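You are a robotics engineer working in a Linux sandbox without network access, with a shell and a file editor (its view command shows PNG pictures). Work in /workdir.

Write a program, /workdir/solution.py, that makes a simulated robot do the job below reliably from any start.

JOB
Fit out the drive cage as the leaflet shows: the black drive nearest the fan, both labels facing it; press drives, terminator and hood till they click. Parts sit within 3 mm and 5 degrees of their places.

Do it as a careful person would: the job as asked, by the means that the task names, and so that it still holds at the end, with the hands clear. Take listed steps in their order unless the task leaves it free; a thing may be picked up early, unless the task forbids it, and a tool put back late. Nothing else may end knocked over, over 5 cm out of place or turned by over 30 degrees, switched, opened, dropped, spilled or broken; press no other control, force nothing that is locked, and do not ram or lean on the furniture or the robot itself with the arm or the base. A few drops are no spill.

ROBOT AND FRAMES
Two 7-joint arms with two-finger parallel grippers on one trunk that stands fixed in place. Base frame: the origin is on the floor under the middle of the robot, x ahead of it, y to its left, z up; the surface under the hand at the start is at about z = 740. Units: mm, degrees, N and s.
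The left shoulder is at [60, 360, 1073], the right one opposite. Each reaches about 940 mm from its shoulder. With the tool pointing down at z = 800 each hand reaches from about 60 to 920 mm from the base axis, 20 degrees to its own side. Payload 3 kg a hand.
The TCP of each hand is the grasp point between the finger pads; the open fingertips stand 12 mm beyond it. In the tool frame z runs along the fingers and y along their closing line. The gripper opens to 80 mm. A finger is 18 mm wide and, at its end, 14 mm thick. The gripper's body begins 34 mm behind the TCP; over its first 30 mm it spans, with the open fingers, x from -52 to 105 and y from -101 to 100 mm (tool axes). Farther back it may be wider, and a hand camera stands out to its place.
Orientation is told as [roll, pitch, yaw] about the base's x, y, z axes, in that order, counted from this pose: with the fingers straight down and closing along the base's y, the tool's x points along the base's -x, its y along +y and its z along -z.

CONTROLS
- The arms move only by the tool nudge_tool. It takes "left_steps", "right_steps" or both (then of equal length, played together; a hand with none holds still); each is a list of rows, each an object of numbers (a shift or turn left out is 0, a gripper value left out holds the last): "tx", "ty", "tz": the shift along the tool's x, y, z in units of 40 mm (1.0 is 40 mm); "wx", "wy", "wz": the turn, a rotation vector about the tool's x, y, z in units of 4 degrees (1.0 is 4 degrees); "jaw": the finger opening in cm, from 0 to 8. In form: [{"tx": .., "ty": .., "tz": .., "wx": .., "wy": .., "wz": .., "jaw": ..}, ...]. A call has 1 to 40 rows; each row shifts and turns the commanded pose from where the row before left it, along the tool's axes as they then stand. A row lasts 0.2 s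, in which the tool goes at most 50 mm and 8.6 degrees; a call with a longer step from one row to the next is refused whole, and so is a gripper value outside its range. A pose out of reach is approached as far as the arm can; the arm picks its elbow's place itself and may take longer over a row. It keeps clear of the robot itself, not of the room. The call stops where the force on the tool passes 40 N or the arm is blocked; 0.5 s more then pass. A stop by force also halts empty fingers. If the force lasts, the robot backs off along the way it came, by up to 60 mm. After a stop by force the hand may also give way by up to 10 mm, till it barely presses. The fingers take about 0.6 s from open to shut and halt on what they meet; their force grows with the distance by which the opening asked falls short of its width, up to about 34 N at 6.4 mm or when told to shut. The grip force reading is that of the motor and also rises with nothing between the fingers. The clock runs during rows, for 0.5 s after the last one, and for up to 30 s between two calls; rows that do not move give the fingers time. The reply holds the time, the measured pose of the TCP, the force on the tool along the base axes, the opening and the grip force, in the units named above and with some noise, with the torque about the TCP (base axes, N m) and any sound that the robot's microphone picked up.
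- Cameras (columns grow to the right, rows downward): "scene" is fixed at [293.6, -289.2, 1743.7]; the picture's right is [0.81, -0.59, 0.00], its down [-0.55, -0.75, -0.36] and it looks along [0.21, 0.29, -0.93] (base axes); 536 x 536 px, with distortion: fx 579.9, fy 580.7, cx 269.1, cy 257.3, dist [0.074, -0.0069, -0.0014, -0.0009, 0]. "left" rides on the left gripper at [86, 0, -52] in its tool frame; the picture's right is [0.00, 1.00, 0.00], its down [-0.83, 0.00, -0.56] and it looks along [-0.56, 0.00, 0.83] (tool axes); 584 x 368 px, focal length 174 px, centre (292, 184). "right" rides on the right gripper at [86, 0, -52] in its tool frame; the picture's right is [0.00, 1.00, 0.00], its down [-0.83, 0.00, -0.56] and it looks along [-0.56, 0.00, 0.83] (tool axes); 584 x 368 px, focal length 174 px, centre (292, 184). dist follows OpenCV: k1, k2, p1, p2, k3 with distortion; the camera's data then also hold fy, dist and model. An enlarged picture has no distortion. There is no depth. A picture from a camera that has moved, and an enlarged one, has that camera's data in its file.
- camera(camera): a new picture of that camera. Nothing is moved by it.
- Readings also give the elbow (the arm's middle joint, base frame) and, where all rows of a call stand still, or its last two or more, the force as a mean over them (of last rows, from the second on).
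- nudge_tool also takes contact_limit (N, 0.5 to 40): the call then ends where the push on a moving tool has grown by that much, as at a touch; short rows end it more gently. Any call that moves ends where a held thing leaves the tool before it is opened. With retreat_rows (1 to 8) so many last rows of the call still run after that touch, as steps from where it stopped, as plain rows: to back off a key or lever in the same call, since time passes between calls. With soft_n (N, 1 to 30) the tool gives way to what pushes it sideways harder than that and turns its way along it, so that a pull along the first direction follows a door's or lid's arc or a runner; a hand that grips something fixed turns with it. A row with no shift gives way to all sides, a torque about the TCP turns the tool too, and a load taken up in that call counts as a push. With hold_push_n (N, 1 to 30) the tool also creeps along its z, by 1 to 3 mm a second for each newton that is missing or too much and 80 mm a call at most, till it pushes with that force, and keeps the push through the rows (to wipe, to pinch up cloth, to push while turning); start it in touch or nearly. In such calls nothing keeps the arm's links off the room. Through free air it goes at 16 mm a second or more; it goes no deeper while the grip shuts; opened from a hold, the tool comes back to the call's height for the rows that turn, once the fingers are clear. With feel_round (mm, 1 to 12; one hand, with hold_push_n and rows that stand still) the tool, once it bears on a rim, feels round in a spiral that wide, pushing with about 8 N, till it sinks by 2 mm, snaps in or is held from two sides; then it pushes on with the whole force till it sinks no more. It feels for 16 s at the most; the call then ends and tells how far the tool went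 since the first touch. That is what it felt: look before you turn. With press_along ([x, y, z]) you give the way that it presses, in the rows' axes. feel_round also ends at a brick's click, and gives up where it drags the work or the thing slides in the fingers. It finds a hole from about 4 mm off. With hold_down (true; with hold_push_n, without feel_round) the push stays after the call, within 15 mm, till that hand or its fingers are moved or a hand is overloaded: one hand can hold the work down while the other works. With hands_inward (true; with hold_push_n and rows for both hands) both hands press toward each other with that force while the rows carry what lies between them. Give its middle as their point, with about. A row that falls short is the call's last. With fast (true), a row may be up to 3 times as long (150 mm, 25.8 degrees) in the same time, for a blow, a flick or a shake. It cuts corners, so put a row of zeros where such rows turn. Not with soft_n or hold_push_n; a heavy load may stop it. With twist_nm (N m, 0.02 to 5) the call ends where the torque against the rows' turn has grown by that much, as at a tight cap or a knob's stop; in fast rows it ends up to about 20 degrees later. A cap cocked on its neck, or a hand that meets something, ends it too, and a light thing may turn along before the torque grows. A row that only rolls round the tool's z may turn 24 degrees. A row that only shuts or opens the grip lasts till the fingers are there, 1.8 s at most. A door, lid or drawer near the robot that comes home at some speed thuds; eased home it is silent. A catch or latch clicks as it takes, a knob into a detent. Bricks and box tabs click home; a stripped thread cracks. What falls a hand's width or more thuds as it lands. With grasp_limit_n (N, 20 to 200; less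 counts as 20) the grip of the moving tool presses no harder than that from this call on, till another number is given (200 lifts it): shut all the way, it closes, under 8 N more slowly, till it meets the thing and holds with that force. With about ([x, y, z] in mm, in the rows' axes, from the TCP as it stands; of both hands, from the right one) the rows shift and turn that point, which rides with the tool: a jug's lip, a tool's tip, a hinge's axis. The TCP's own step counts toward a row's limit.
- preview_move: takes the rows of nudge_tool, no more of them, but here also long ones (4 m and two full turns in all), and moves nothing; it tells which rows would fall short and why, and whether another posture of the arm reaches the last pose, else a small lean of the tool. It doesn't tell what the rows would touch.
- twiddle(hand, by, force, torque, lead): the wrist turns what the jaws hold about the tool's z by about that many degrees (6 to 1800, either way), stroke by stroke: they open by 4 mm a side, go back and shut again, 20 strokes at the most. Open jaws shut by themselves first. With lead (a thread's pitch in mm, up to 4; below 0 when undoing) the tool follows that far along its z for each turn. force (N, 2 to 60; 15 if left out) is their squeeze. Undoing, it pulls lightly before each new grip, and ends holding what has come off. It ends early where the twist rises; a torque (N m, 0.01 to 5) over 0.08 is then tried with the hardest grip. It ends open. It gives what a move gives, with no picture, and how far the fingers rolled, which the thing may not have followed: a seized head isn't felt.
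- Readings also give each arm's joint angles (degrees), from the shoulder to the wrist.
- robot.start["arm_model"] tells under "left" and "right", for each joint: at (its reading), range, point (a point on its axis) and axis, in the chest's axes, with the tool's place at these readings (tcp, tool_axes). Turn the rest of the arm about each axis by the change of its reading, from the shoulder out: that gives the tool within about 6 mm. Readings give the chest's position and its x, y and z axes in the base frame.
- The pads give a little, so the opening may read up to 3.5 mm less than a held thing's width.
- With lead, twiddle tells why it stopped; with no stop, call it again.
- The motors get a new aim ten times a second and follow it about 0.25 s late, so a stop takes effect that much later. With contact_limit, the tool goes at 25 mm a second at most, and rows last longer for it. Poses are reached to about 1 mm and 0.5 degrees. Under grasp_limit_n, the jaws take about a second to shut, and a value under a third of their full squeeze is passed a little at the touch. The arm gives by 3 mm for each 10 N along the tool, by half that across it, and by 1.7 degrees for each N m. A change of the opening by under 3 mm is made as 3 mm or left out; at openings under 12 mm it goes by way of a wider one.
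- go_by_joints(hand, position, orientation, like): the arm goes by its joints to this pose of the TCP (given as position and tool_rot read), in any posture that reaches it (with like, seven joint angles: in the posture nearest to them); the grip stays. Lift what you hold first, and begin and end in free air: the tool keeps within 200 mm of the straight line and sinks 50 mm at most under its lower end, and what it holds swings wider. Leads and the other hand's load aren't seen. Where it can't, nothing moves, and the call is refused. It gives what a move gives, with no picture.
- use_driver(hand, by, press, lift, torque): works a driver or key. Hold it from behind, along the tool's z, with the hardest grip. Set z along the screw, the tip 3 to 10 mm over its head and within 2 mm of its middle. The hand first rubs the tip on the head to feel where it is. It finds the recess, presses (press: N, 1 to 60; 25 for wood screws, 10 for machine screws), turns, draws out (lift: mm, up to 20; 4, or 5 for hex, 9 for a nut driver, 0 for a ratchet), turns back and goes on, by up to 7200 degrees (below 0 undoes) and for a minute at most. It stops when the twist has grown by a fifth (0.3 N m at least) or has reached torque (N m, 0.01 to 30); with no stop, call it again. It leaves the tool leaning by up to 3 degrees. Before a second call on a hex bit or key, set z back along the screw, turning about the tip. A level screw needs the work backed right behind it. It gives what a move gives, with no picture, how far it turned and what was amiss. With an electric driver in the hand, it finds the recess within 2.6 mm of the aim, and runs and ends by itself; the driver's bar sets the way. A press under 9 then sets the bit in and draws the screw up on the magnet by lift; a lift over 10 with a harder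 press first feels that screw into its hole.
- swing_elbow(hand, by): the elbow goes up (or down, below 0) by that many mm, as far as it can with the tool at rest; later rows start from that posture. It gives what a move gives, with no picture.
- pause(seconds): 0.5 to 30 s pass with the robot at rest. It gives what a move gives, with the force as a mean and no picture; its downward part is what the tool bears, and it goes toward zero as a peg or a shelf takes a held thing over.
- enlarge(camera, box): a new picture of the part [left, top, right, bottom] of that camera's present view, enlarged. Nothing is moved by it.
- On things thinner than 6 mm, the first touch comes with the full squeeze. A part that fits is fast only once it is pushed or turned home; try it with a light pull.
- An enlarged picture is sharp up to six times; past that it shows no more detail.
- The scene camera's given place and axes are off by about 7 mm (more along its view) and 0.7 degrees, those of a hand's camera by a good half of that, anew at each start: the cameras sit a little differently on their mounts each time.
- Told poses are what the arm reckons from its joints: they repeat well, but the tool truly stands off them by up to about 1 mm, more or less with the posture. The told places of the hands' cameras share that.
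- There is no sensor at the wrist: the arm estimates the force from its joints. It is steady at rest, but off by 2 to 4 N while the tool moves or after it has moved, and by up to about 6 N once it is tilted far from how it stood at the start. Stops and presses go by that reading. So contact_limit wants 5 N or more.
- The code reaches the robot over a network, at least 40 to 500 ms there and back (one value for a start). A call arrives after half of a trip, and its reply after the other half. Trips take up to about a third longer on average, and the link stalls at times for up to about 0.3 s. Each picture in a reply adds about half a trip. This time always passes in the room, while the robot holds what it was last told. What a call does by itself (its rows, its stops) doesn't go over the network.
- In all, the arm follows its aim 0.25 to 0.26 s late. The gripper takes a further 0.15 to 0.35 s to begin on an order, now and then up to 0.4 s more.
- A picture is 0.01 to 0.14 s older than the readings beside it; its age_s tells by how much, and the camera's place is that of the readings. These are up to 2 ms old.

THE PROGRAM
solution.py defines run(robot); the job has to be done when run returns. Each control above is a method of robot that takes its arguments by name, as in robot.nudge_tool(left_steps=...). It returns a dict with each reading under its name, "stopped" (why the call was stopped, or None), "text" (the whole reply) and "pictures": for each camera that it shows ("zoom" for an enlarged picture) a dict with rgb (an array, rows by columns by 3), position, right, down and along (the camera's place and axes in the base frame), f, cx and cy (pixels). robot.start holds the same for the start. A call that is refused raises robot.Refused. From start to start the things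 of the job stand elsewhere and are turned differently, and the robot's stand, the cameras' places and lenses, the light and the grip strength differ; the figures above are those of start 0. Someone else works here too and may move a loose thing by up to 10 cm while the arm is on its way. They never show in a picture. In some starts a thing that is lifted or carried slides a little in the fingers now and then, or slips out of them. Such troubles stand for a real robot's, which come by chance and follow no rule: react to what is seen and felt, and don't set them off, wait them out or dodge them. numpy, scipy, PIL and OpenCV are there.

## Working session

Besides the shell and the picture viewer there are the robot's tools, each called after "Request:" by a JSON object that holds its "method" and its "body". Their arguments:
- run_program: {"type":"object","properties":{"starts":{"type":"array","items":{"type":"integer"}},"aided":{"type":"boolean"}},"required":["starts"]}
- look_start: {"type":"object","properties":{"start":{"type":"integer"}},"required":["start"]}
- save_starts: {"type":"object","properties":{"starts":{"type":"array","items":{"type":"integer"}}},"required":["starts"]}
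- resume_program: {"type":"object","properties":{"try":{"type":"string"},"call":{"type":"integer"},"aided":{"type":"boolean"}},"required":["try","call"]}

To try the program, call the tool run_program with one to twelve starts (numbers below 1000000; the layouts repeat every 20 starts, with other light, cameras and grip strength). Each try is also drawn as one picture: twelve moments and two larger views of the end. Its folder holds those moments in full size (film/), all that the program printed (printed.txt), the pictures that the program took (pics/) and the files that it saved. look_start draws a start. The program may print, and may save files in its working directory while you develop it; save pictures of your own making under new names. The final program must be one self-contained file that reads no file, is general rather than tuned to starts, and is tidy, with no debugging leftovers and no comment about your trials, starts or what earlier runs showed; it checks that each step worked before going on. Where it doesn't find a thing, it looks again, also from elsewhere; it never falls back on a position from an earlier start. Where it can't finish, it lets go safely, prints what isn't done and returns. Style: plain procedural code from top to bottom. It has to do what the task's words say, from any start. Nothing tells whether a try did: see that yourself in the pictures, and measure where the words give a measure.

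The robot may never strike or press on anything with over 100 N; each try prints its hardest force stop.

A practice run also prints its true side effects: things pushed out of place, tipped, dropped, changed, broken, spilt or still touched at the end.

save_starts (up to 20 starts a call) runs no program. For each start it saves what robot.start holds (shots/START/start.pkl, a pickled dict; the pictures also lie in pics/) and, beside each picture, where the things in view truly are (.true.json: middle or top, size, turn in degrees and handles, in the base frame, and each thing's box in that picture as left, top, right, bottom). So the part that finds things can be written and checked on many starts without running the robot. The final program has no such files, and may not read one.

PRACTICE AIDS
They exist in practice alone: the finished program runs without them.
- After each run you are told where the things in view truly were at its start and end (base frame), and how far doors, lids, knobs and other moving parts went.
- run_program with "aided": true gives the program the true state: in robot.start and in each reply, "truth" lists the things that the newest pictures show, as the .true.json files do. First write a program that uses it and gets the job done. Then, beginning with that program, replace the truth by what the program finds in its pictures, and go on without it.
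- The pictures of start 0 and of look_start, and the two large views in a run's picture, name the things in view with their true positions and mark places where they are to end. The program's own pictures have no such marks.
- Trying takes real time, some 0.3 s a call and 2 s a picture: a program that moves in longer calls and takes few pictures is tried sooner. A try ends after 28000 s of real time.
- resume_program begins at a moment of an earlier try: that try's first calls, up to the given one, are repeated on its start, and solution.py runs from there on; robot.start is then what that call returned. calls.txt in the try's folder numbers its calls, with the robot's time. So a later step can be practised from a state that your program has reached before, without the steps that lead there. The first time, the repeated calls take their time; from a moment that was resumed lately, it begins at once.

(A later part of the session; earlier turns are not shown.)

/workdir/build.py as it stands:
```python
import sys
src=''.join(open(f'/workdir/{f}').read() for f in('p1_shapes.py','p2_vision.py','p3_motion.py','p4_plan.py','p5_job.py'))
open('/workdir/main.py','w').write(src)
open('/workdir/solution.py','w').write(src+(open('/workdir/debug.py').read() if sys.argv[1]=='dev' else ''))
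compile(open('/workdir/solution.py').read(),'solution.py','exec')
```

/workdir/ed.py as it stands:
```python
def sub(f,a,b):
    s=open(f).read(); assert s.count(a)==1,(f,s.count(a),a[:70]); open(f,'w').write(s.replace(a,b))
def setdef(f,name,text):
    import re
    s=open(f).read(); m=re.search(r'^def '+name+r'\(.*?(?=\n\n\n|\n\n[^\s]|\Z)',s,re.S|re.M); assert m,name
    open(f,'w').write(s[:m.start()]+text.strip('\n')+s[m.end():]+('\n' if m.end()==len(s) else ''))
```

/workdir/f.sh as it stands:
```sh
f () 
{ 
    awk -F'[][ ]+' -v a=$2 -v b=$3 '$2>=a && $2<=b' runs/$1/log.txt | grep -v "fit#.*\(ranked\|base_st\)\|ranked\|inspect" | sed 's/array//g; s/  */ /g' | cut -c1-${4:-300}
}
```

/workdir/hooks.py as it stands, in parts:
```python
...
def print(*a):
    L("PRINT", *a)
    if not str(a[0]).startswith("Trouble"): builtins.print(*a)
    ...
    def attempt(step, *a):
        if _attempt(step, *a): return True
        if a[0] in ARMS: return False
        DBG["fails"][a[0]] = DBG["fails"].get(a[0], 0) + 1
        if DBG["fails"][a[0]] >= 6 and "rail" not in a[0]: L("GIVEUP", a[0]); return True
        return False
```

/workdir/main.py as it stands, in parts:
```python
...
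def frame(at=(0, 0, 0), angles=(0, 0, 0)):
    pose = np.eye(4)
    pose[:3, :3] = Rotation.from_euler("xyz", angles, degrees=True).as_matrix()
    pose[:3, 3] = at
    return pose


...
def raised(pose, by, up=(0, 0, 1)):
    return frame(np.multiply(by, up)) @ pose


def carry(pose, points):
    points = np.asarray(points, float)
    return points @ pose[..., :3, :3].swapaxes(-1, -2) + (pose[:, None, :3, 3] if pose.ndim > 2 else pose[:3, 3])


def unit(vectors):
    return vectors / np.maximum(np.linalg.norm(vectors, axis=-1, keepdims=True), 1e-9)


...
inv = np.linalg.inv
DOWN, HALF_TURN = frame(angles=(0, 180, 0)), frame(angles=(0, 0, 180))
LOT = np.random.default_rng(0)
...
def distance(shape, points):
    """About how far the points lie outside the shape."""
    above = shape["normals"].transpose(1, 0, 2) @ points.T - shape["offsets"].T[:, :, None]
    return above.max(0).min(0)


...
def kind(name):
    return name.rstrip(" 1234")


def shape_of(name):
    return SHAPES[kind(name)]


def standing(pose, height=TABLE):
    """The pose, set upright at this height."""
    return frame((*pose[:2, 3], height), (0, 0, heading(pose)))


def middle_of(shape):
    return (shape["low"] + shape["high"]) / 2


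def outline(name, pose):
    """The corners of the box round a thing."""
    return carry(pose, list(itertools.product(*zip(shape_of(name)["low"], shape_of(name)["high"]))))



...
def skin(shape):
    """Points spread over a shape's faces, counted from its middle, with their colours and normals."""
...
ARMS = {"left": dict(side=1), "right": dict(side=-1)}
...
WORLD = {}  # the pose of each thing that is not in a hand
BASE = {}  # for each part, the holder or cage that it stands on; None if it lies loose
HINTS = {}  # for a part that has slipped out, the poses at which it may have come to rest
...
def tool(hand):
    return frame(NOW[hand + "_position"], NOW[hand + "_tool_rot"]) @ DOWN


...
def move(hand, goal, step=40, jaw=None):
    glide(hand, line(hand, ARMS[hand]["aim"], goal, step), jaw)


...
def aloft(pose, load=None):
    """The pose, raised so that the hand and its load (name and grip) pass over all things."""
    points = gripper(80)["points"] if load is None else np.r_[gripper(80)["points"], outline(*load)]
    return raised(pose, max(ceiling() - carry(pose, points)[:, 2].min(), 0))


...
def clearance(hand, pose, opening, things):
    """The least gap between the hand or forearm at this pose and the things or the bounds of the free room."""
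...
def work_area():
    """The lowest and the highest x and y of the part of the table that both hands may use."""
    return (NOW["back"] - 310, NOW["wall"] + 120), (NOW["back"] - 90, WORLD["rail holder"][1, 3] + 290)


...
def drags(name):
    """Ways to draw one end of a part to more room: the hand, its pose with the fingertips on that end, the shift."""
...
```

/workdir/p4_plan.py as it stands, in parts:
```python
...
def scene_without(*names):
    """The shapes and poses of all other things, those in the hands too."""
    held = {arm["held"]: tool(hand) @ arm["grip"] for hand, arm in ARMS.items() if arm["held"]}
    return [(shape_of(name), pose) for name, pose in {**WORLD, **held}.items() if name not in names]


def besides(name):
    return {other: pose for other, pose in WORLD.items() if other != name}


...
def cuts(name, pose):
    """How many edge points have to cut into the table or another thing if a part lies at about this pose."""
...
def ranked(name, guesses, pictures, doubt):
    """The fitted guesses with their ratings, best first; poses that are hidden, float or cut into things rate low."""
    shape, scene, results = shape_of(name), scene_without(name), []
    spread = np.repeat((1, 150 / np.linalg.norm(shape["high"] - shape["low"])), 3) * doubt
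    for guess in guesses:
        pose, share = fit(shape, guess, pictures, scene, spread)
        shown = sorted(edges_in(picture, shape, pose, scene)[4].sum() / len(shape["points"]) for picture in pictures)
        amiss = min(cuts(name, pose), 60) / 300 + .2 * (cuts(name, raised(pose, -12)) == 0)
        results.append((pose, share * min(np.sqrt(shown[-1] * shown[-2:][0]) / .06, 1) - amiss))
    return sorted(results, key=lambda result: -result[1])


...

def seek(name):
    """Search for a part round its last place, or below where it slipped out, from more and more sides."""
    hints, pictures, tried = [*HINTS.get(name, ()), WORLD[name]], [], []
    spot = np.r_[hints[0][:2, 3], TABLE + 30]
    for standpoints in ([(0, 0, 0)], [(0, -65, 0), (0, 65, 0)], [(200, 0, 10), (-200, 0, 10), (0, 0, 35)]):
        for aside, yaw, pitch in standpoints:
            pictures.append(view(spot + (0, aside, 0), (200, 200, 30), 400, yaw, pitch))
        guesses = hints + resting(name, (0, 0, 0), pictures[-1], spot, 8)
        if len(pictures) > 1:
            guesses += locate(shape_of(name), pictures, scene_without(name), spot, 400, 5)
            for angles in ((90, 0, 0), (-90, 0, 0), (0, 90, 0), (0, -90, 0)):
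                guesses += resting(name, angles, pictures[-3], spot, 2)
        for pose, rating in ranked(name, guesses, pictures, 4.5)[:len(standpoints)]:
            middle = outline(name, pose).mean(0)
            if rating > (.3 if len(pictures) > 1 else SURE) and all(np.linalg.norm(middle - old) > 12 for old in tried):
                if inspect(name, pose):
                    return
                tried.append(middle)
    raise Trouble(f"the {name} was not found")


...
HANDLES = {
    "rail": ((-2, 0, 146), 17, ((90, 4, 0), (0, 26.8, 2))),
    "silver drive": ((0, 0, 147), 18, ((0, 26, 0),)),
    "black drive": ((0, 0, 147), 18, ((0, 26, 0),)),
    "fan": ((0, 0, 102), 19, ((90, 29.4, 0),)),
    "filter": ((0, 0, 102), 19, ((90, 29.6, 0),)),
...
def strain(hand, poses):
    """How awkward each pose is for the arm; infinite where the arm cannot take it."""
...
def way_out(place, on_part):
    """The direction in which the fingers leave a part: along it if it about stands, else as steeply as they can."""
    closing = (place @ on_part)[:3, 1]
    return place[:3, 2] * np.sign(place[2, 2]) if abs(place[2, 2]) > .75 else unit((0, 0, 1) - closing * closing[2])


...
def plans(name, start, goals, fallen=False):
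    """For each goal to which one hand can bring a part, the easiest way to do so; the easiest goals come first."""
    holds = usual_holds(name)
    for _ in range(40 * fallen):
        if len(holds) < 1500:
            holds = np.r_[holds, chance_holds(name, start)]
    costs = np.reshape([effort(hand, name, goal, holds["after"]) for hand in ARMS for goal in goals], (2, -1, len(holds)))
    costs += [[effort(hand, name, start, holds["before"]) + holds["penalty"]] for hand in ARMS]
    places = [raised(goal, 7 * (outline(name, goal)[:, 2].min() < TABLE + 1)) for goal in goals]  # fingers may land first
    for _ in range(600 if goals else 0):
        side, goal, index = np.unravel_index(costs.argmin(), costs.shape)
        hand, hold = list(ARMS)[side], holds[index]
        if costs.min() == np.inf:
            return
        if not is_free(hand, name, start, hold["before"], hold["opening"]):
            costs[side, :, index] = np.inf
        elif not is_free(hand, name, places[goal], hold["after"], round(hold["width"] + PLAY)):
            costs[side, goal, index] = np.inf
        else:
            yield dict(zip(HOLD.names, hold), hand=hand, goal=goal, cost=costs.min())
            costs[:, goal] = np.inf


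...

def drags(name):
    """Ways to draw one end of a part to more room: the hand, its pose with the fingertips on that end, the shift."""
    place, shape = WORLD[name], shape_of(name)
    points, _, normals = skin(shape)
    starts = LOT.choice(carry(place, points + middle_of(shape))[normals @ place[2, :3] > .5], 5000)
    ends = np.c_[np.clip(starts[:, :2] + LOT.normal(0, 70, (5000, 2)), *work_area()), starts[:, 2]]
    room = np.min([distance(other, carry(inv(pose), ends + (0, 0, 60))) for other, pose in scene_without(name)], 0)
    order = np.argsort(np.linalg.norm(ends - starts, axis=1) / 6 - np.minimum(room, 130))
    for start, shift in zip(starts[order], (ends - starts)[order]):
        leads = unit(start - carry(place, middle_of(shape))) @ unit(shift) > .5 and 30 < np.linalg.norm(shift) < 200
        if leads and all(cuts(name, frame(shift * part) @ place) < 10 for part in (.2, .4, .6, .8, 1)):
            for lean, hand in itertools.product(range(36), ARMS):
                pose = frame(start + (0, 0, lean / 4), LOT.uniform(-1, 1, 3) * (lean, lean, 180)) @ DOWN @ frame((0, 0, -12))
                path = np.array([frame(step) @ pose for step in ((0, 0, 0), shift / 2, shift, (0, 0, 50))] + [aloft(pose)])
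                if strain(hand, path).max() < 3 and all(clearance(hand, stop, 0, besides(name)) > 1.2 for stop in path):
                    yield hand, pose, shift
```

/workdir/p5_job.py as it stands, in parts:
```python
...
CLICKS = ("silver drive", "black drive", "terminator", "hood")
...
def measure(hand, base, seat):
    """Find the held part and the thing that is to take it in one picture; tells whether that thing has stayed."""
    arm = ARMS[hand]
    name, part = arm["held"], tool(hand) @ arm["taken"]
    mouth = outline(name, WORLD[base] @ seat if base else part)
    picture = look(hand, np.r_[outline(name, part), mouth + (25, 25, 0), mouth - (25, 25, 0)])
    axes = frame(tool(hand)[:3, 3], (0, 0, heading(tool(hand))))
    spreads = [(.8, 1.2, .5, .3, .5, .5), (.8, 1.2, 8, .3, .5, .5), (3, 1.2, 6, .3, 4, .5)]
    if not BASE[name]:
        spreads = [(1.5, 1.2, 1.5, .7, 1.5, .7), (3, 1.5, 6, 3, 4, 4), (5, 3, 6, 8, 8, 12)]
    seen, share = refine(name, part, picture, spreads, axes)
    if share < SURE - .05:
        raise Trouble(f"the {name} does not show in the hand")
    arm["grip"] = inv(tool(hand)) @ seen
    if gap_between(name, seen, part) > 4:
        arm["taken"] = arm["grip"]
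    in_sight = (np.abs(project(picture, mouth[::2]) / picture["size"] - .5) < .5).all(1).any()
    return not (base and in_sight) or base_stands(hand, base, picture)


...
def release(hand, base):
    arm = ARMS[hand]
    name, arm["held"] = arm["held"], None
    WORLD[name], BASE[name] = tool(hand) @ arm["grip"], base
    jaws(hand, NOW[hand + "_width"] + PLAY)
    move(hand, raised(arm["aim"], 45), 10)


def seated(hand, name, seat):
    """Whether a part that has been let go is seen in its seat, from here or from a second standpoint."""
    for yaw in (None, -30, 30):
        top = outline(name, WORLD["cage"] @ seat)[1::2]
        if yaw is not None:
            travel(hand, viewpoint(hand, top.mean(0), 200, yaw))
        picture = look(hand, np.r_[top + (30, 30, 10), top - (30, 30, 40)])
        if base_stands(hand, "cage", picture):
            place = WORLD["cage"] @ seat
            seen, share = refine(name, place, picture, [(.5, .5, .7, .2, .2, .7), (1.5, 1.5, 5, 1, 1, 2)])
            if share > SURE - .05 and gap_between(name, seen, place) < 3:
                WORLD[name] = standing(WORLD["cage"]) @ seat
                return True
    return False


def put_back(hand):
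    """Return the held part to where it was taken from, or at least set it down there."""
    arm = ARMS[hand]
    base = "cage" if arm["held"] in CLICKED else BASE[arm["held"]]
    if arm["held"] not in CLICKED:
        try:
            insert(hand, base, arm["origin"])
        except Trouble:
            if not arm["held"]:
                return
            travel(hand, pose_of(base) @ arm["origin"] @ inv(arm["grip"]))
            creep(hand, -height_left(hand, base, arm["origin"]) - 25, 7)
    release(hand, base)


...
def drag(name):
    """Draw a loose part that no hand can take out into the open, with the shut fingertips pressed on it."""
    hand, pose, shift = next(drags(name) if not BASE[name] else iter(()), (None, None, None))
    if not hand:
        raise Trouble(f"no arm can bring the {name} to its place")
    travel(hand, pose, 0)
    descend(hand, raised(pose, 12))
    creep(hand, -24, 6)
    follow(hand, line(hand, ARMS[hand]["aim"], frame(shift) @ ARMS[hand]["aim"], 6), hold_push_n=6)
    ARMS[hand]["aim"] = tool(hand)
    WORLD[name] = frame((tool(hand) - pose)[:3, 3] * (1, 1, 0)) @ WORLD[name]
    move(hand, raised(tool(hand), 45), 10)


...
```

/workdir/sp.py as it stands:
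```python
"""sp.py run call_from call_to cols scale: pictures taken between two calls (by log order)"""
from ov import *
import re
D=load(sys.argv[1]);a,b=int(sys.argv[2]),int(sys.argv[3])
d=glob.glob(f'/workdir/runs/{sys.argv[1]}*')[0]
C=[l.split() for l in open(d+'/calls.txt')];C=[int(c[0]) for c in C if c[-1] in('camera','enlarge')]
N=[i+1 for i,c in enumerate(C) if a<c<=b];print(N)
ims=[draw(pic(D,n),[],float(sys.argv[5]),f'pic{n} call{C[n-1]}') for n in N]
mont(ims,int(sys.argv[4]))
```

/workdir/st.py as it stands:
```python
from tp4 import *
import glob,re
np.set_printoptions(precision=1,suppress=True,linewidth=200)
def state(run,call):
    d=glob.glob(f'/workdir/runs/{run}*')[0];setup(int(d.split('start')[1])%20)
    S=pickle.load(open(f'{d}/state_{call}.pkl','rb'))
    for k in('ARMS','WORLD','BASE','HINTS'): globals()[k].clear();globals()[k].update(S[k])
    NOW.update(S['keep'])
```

```bash
cd /workdir && . ./f.sh; f 029_start80 495 512 420; f 029_start92 410 424 420; f 029_start94 405 420 420; grep -h "push6" runs/029*/log.txt | sed 's/  */ /g' | cut -c1-150 | head -50
```

```text
[501 1216] seek -> err [-0.56 0.83 0.04] tilt 94/95 at [668. -28. 763.] zrow [-0.27 0.96 -0.07]
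[501 1216] next_leg -> no way
[501 1216] drag filter
[507 1270] nudge left 11 6 F [-1.4, 3.5, 2.6] w 9.9 z 769.8 !!stopped in row 11 (left hand): the force on the tool passed its limit at 40 N (the readings are from after the stop); the commanded pose is now the measured one 
[508 1273] nudge left 8 push6 F [0.8, 0.3, 9.9] w 0.4 z 766.7 
[509 1275] drag -> err [-4.82 7.91 3.04] tilt 94/101 at [658. 1. 763.] zrow [-0.27 0.96 -0.07]
[509 1275] seek filter
[413 1108] seek -> err [-0.3 -0.86 0.2 ] tilt 83/84 at [590. 339. 748.] zrow [-0.01 -0.99 0.12]
[413 1108] next_leg -> no way
[413 1108] drag filter
[418 1154] nudge left 11 6 F [-0.2, -2.1, 1.5] w 0.0 z 758.9 TOUCH 
[419 1156] nudge left 9 push6 F [-0.1, -2.1, 0.0] w 9.9 z 758.9 !!stopped in row 4 (left hand): the force on the tool passed its limit at 40 N (the readings are from after the stop); the commanded pose is now the measured one 
[420 1158] drag -> err [3.18 3.65 0.2 ] tilt 83/84 at [593. 345. 748.] zrow [-0.01 -0.99 0.12]
[420 1158] seek filter
[407 798] seek -> err [17.45 13.42 1.79] tilt 85/96 at [441. 137. 751.] zrow [ 0.08 -0.99 0.08]
[407 798] next_leg -> no way
[407 798] drag filter
[414 847] nudge left 11 6 F [1.9, 0.9, 0.5] w 0.0 z 768.1 TOUCH 
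[415 851] nudge left 15 push6 F [2.8, 0.5, -1.2] w 0.0 z 752.4 !!stopped in row 15 (left hand): the force on the tool passed its limit at 40 N (the readings are from after the stop); the commanded pose is now the measured one 
[416 853] drag -> err [ 10.43 -37.66 1.79] tilt 85/96 at [434. 67. 751.] zrow [ 0.08 -0.99 0.08]
[416 853] seek filter
[508 1273] nudge left 8 push6 F [0.8, 0.3, 9.9] w 0.4 z 766.7 
[528 1356] nudge left 8 push6 F [-0.7, 0.9, 0.7] w 0.0 z 765.6 
[552 1444] nudge left 8 push6 F [-0.6, 0.9, 4.6] w 0.0 z 773.3 
[574 1536] nudge right 8 push6 F [0.8, -0.4, 1.9] w 0.0 z 773.0 
[596 1631] nudge left 8 push6 F [-0.7, 3.1, 4.6] w 0.0 z 776.3 
[620 1720] nudge left 8 push6 F [0.3, 5.1, 7.9] w 0.0 z 779.5 
[644 1808] nudge left 8 push6 F [1.3, 2.5, 3.7] w 0.0 z 769.6 
[668 1896] nudge left 8 push6 F [0.7, 3.9, 5.5] w 0.0 z 771.8 
[693 1985] nudge left 8 push6 F [-0.3, 3.5, 3.7] w 0.0 z 773.9 
[717 2073] nudge left 8 push6 F [0.2, 3.8, 2.2] w 0.0 z 777.0 !!stopped in row 5 (left hand): the force on the tool passed its limit at 40 N (the read
[742 2163] nudge left 9 push6 F [0.7, 2.2, 2.4] w 0.0 z 772.5 
[782 2302] nudge left 8 push6 F [1.5, 1.5, 2.0] w 6.8 z 780.2 !!stopped in row 7 (left hand): the force on the tool passed its limit at 40 N (the read
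[807 2391] nudge left 10 push6 F [0.1, 1.7, 5.2] w 9.9 z 768.0 !!stopped in row 6 (left hand): the force on the tool passed its limit at 40 N (the rea
[832 2481] nudge left 8 push6 F [-0.7, 2.3, 3.5] w 9.9 z 780.2 !!stopped in row 4 (left hand): the force on the tool passed its limit at 40 N (the rea
[857 2569] nudge left 9 push6 F [-1.6, 4.0, 4.0] w 0.0 z 766.7 !!stopped in row 6 (left hand): the force on the tool passed its limit at 40 N (the rea
[881 2657] nudge left 9 push6 F [3.5, 3.7, 5.1] w 0.0 z 764.5 
[906 2746] nudge left 8 push6 F [-1.9, 3.5, 4.2] w 0.0 z 764.4 
[1096 3278] nudge right 8 push6 F [1.7, 3.8, 1.0] w 0.0 z 775.9 
[419 1156] nudge left 9 push6 F [-0.1, -2.1, 0.0] w 9.9 z 758.9 !!stopped in row 4 (left hand): the force on the tool passed its limit at 40 N (the re
[617 1735] nudge left 9 push6 F [1.9, -8.1, 7.6] w 0.0 z 757.9 
[637 1805] nudge left 9 push6 F [0.9, -1.0, 0.2] w 0.0 z 757.5 
[662 1892] nudge left 9 push6 F [0.7, -4.8, 10.2] w 0.0 z 768.5 
[683 1960] nudge left 8 push6 F [1.9, -3.4, 8.0] w 0.0 z 769.8 
[415 851] nudge left 15 push6 F [2.8, 0.5, -1.2] w 0.0 z 752.4 !!stopped in row 15 (left hand): the force on the tool passed its limit at 40 N (the re
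[545 1168] nudge right 9 push6 F [-1.0, -1.1, 3.3] w 0.0 z 759.2 
[568 1258] nudge right 9 push6 F [-2.7, -0.6, 6.6] w 0.0 z 768.2 
[ 86 210] nudge right 13 push6 F [1.7, 0.9, 6.7] w 0.0 z 759.6 
[664 1510] nudge left 17 push6 F [-5.6, -2.6, 7.2] w 0.0 z 776.8 
[698 1608] nudge left 15 push6 F [-2.3, 4.0, 2.6] w 0.0 z 769.1 
[917 2272] nudge right 8 push6 F [-0.5, 0.1, 4.3] w 0.0 z 821.5 
[1020 2593] nudge right 8 push6 F [-0.5, -1.7, 2.4] w 0.0 z 799.7 
[1074 2779] nudge right 8 push6 F [-0.8, -2.3, 1.9] w 0.0 z 768.0 
[1091 2834] nudge right 8 push6 F [0.5, -0.8, 2.2] w 0.0 z 774.7 
[1216 3220] nudge right 8 push6 F [0.0, -0.4, 4.6] w 0.0 z 774.3 
[1266 3395] nudge right 8 push6 F [2.2, 0.8, 5.3] w 0.0 z 767.8 
```

```bash
cd /workdir && OMP_NUM_THREADS=1 python3 sp.py 029_start80 492 501 3 0.9; cp v/m.png v/m1.png; OMP_NUM_THREADS=1 python3 sp.py 029_start92 404 413 3 0.9; cp v/m.png v/m2.png;  OMP_NUM_THREADS=1 python3 sp.py 029_start94 398 407 3 0.9; python3 -c "
import cv2,numpy as np
a=[cv2.imread('/workdir/v/'+f) for f in('m1.png','m2.png','m.png')];w=max(i.shape[1] for i in a)
cv2.imwrite('/workdir/v/m.png',np.vstack([np.pad(i,((0,0),(0,w-i.shape[1]),(0,0))) for i in a]))"
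```

```text
[115, 116, 117, 118]
[107, 108, 109, 110, 111]
[91, 92, 93, 94]
```

View /workdir/v/m.png

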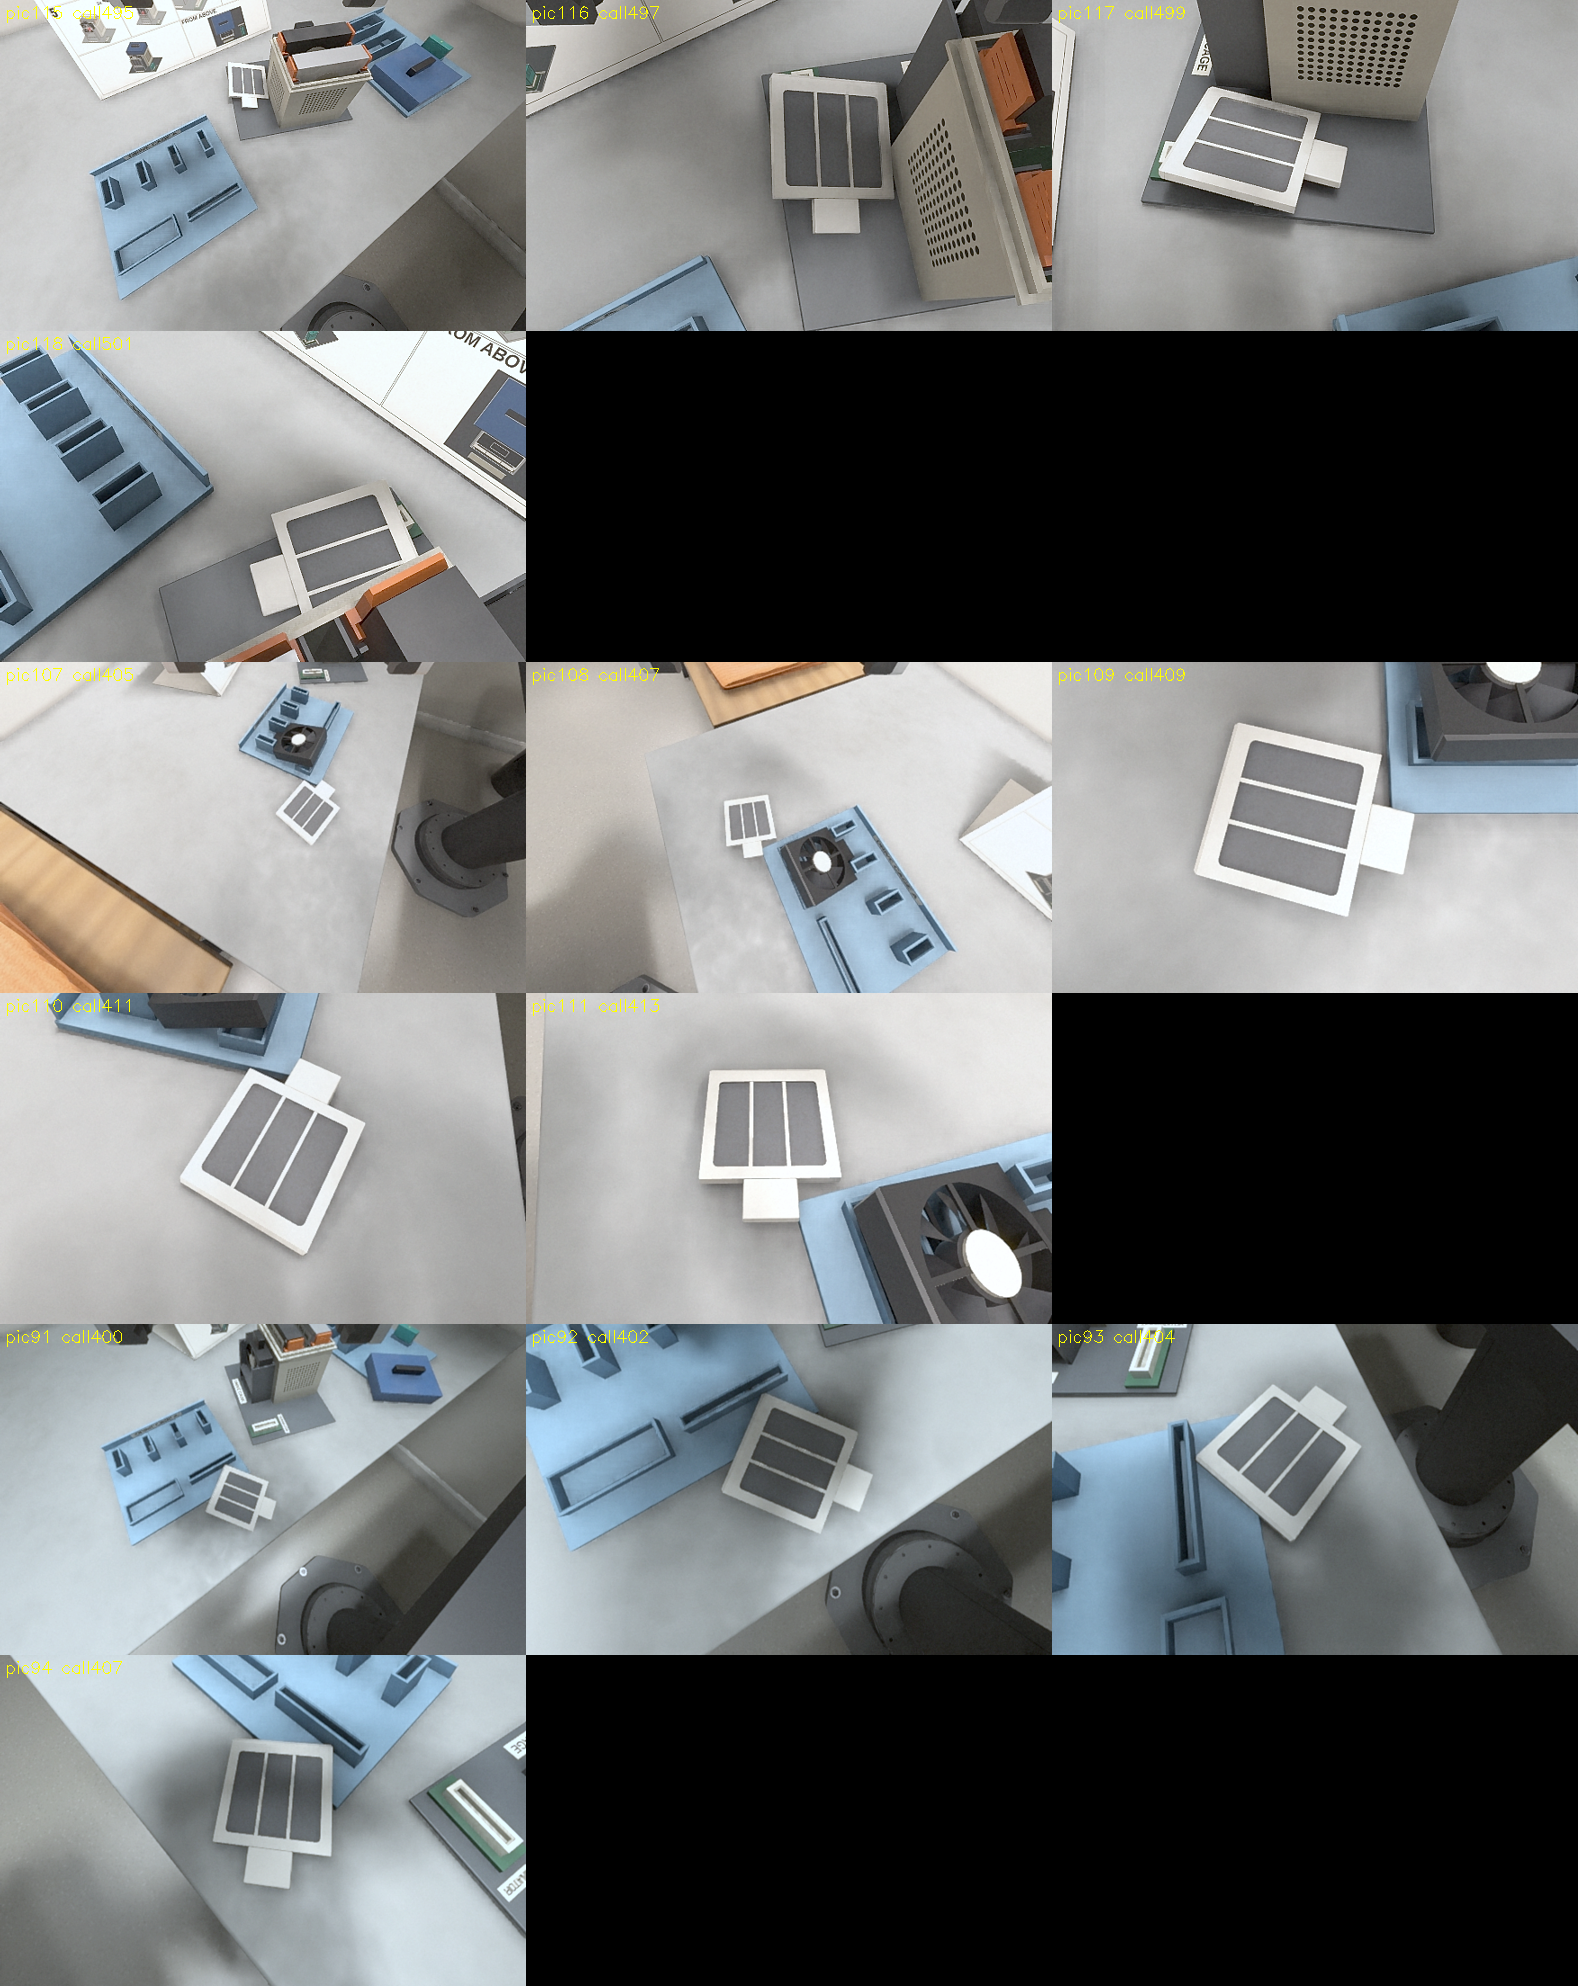

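```bash
cd /workdir && cat > dg.py <<'EOF'
from st import *
import main,sys,time
def st(p): return np.r_[p[:3,3],Rotation.from_matrix(p[:3,:3]).as_euler('xyz',degrees=True)]
for run,call,name in eval(sys.argv[1]):
    state(run,call);t=time.time()
    print(run,call,name,'mid',outline(name,WORLD[name]).mean(0),'cage',st(WORLD['cage'])[[0,1,5]],'rh',st(WORLD['rail holder'])[[0,1,5]],'dh',st(WORLD['drive holder'])[[0,1,5]],'area',np.round(work_area()).tolist())
    for hand,pose,shift in itertools.islice(drags(name),2): print('   ',hand,st(pose@DOWN),shift,round(time.time()-t,1))
EOF
grep -h "no way" -A1 runs/029_start{80,92,94,97,98,93,95,96}/log.txt | grep drag | awk -F'[][ ]+' '{printf "%s:%s ",$2,$5}'; echo; grep -c "no way" runs/029*/log.txt; OMP_NUM_THREADS=1 python3 dg.py "[('029_start80',501,'filter'),('029_start80',521,'filter'),('029_start92',413,'filter'),('029_start94',407,'filter')]"
```

```text
501:filter 521:filter 545:filter 565:filter 587:filter 613:filter 637:filter 661:filter 686:filter 710:filter 735:filter 775:filter 800:filter 825:filter 850:filter 874:filter 899:filter 1091:hood 264:fan 273:fan 282:fan 291:fan 300:fan 413:filter 610:terminator 630:terminator 655:terminator 676:terminator 407:filter 539:terminator 562:terminator 912:hood 1015:hood 1068:hood 1085:hood 1102:hood 1197:hood 1210:hood 1260:hood 1309:hood 325:rail 78:rail 657:terminator 690:terminator 
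runs/029_start80/log.txt:18
runs/029_start87/log.txt:0
runs/029_start92/log.txt:10
runs/029_start93/log.txt:0
runs/029_start94/log.txt:3
runs/029_start95/log.txt:1
runs/029_start96/log.txt:3
runs/029_start97/log.txt:0
runs/029_start98/log.txt:9
runs/029_start99/log.txt:0
029_start80 501 filter mid [668.4 -28.2 763. ] cage [ 589.  -103.8   69.1] rh [569.4 178.6 -91.5] dh [ 572.6 -360.4  -93.2] area [[479.0, -580.0], [699.0, 469.0]]
    right [ 632.1   -4.   782.3    1.1  -17.4 -136.3] [-15.6  36.    0. ] 0.7
    left [635.1  -2.9 781.6 -30.4 -15.2 -79.5] [-15.6  36.    0. ] 0.7
029_start80 521 filter mid [662.2  -6.5 759.5] cage [ 589.  -103.8   69.1] rh [569.4 178.6 -91.5] dh [ 572.6 -360.4  -93.2] area [[479.0, -580.0], [699.0, 469.0]]
    right [ 674.2   -5.6  778.3   11.9  -10.8 -147.8] [25.3 22.7  0. ] 0.2
    left [ 674.8   -7.8  780.6    0.9   -7.3 -143.8] [25.3 22.7  0. ] 0.2
029_start92 413 filter mid [589.7 339.1 748.2] cage [ 694.7 -127.3  119. ] rh [675.1 189.4 -92.2] dh [ 658.7 -348.9  -87.6] area [[573.0, -569.0], [793.0, 479.0]]
    left [575.2 396.2 756.6   0.   -0.  175.1] [-2.3 32.4  0. ] 0.0
    left [574.8 395.8 757.1   2.    1.9 -86.6] [-2.3 32.4  0. ] 0.0
029_start94 407 filter mid [441.4 137.4 750.8] cage [593.4 -96.5 164. ] rh [547.2 193.5 -91.7] dh [ 568.1 -357.5  -87.9] area [[448.0, -577.0], [668.0, 484.0]]
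    left [ 439.9  103.2  765.2    0.    -0.  -118. ] [  8.5 -63.8   0. ] 0.1
    right [ 439.9  103.2  765.2    0.    -0.  -136.3] [  8.5 -63.8   0. ] 0.1
```

```bash
cd /workdir && mkdir -p bak_c8a && cp p?_*.py bak_c8a/ && cat > e.py <<'EOF'
from ed import *
# (a) parts that have dropped into their seat
sub('p4_plan.py','''        amiss = min(cuts(name, pose), 60) / 300 + .2 * (cuts(name, raised(pose, -12)) == 0)
        results.append((pose, share * min(np.sqrt(shown[-1] * shown[-2:][0]) / .06, 1) - amiss))''',
'''        amiss = min(cuts(name, pose), 60) / 300 + .2 * (cuts(name, raised(pose, -12)) == 0)
        if any((np.abs(outline(name, pose) - outline(name, seat)) < (3, 3, 15)).all() for seat in HINTS.get(name, ())[1:]):
            amiss = 0
        results.append((pose, share * min(np.sqrt(shown[-1] * shown[-2:][0]) / .06, 1) - amiss))''')
sub('p5_job.py','''        if not BASE[name]:
            seek(name)
''','''        if not BASE[name]:
            if name not in CLICKS and dropped_in(name, seat):
                return
            seek(name)
''')
sub('p5_job.py','''def put_back(hand):''','''def dropped_in(name, seat):
    """Whether a part that was lost above its seat has come to sit in it."""
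    place = WORLD["cage"] @ seat
    hand = min(ARMS, key=lambda hand: np.linalg.norm((tool(hand) - place)[:3, 3]))
    above = np.linalg.norm((last_seen(name) - place)[:2, 3]) < 12
    return above and seated(hand, name, seat)


def put_back(hand):''')
sub('p5_job.py','''                WORLD[name] = standing(WORLD["cage"]) @ seat
''','''                WORLD[name], BASE[name] = standing(WORLD["cage"]) @ seat, "cage"
''')
sub('p4_plan.py','''def seek(name):''','''def last_seen(name):
    return (HINTS.get(name) or [WORLD[name]])[0]


def seek(name):''')
# (b) fingers back off along themselves from a lying part
sub('p5_job.py','''    move(hand, raised(arm["aim"], 45), 10)


def seated''','''    upright = abs(WORLD[name][2, 2]) > .75
    move(hand, raised(arm["aim"], 45) if upright else raised(arm["aim"], -60, arm["aim"][:3, 2]), 10)


def seated''')
setdef('p4_plan.py','is_free','''
def is_free(hand, name, place, on_part, opening, way=(0, 10, 25)):
    """Whether the open hand has room round a part at this place, and at these distances on its way there."""
    poses = (raised(place @ on_part, by, way_out(place, on_part)) for by in way)
    return all(clearance(hand, pose, opening, WORLD | {name: place}) > 1.2 for pose in poses)
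''')
sub('p4_plan.py','''hold["before"], hold["opening"]):''','''hold["before"], hold["opening"], (0, 10, 25, 45, 70)):''')
# (c) drags
setdef('p4_plan.py','drags','''
def drags(name):
    """Ways to draw one end of a part to more room: the hand, its pose with the fingertips on that end, the shift."""
    place, shape = WORLD[name], shape_of(name)
    middle, handle = carry(place, [middle_of(shape), HANDLES[kind(name)][0]])
    points, _, normals = skin(shape)
    starts = LOT.choice(carry(place, points + middle_of(shape))[normals @ place[2, :3] > .5], 5000)
    shifts = np.c_[np.clip(starts[:, :2] + LOT.normal(0, 70, (5000, 2)), *work_area()), starts[:, 2]] - starts
    above = starts + shifts + (0, 0, 60)
    room = np.min([distance(other, carry(inv(pose), above)) for other, pose in scene_without(name)], 0)
    costs = np.linalg.norm(shifts, axis=1) / 6 + np.linalg.norm(starts - handle, axis=1) / 2 - np.minimum(room, 160)
    for start, shift in zip(starts[costs.argsort()], shifts[costs.argsort()]):
        leads = unit(start - middle) @ unit(shift) > .2 and 45 < np.linalg.norm(shift) < 200
        if leads and all(cuts(name, frame(shift * part + (0, 0, 4)) @ place) < 10 for part in (.2, .4, .6)):
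            steps = [*np.outer(np.linspace(0, 1, 6), shift), (0, 0, 50)]
            for lean, hand in itertools.product(range(36), ARMS):
                tips = frame(start + (0, 0, lean / 4), LOT.uniform(-1, 1, 3) * (lean, lean, 180)) @ DOWN
                pose = tips @ frame((0, 0, -12))
                path = np.array([frame(step) @ pose for step in steps] + [aloft(pose)])
                if strain(hand, path).max() < 3 and all(clearance(hand, at, 0, besides(name)) > 1.2 for at in path):
                    yield hand, pose, shift
''')
sub('p5_job.py','''ARMS[hand]["aim"], 6), hold_push_n=6)''','''ARMS[hand]["aim"], 4), hold_push_n=6, soft_n=10)''')
EOF
python3 e.py && python3 build.py dev && OMP_NUM_THREADS=1 python3 dg.py "[('029_start80',501,'filter'),('029_start80',521,'filter'),('029_start92',413,'filter'),('029_start94',407,'filter'),('029_start92',264,'fan'),('029_start92',610,'terminator'),('029_start98',912,'hood')]"; OMP_NUM_THREADS=1 python3 tp4.py "range(0,20,3)"
```

```text
029_start80 501 filter mid [668.4 -28.2 763. ] cage [ 589.  -103.8   69.1] rh [569.4 178.6 -91.5] dh [ 572.6 -360.4  -93.2] area [[479.0, -580.0], [699.0, 469.0]]
    left [629.    2.5 780.8 -13.6  -9.2 -86.4] [-48.4  36.    0. ] 0.4
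    left [626.8  -3.4 778.1 -13.  -17.9 -90.7] [-17.6  46.1   0. ] 0.5
029_start80 521 filter mid [662.2  -6.5 759.5] cage [ 589.  -103.8   69.1] rh [569.4 178.6 -91.5] dh [ 572.6 -360.4  -93.2] area [[479.0, -580.0], [699.0, 469.0]]
    left [632.4  24.7 768.8 -11.4  -6.7 -88.5] [-48.4   1.1   0. ] 0.1
    left [ 631.6   25.   769.4   -0.8  -11.2 -125.8] [-48.4   1.1   0. ] 0.1
029_start92 413 filter mid [589.7 339.1 748.2] cage [ 694.7 -127.3  119. ] rh [675.1 189.4 -92.2] dh [ 658.7 -348.9  -87.6] area [[573.0, -569.0], [793.0, 479.0]]
    left [586.7 340.4 763.1   1.4   2.  -15.6] [ 19.7 120.4   0. ] 0.0
    left [586.7 341.5 763.6   1.6   3.1  94.4] [ 19.7 120.4   0. ] 0.0
029_start94 407 filter mid [441.4 137.4 750.8] cage [593.4 -96.5 164. ] rh [547.2 193.5 -91.7] dh [ 568.1 -357.5  -87.9] area [[448.0, -577.0], [668.0, 484.0]]
    left [472.  157.9 768.7   0.   -0.  154.6] [-23.5  82.9   0. ] 1.2
    right [472.  157.9 768.7   0.   -0.   -8.8] [-23.5  82.9   0. ] 1.2
029_start92 264 fan mid [660.1 241.1 771.7] cage [ 694.7 -127.3  119. ] rh [677.2 188.3 -92.2] dh [ 658.7 -348.9  -87.6] area [[573.0, -569.0], [793.0, 478.0]]
    left [624.8 248.9 808.4  -0.   -0.  -39.8] [-51.9 192.3   0. ] 0.1
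    left [624.7 248.9 808.7   0.9   0.3 -90.9] [-51.9 192.3   0. ] 0.1
029_start92 610 terminator mid [816.8 -29.5 747.8] cage [ 694.6 -127.   118.9] rh [675.3 189.3 -92.2] dh [ 659.1 -348.5  -87.6] area [[573.0, -569.0], [793.0, 479.0]]
    left [806.1 -15.5 770.5  13.1 -14.5 -90.7] [-15.9  51.    0. ] 6.9
    left [ 806.5  -13.4  772.1   17.4  -21.7 -105.8] [-15.9  51.    0. ] 7.0
029_start98 912 hood mid [ 633.1 -586.   767.2] cage [623.1 -64.5 155.8] rh [ 537.7  236.5 -100.3] dh [ 580.3 -300.8  -91.3] area [[480.0, -520.0], [700.0, 527.0]]
    right [ 620.2 -576.5  778.    -0.7   -0.8  -79.3] [-8.3 56.5  0. ] 0.1
    right [ 619.8 -576.5  778.     1.6   -0.8  -96.6] [-6.5 56.5  0. ] 0.2
 0 l 0.0 l 0.0 l 0.0 r 0.0 r 1.1 r 1.2 r 0.4 r 0.0 via('r', [52.0, -50.0]) 0.3 r 0.0  2 s
 3 l 0.3 l 0.0 l 0.0 l 0.8 r 1.7 r 2.8 l 1.7 l 2.8 via('r', [66.0, -50.0]) 5.2 r 0.0  1 s
 6 l 0.0 l 0.0 l 0.0 l 0.0 r 0.0 r 0.0 l 0.9 r 0.0 r 0.0 r 0.0  1 s
 9 l 0.5 l 1.0 l 0.0 l 0.0 r 0.0 r 0.0 l 0.0 l 0.0 r 0.0 r 0.0  1 s
12 l 0.7 l 1.8 r 5.0 r 2.7 r 0.1 r 0.1 via('r', [55.0, -75.0]) 0.3 r 1.9 r 0.9 r 0.0  1 s
15 l 0.0 l 0.0 l 0.0 l 0.0 r 0.0 r 0.0 l 0.0 r 1.0 r 0.0 r 0.0  1 s
18 l 1.2 l 0.5 l 0.0 r 0.0 r 0.0 r 0.0 l 0.0 l 0.0 r 0.0 r 0.0  1 s
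```

```bash
cd /workdir && echo "['silver drive','black drive','hood']" > DROPS && echo "RAILS+['silver drive','black drive','hood']" > ONLY && sed -i 's/DBG\["fails"\]\[a\[0\]\] >= 6/DBG["fails"][a[0]] >= (2 if "drive" in a[0] else 4)/' hooks.py && python3 build.py dev
```

```text
(no output)
```

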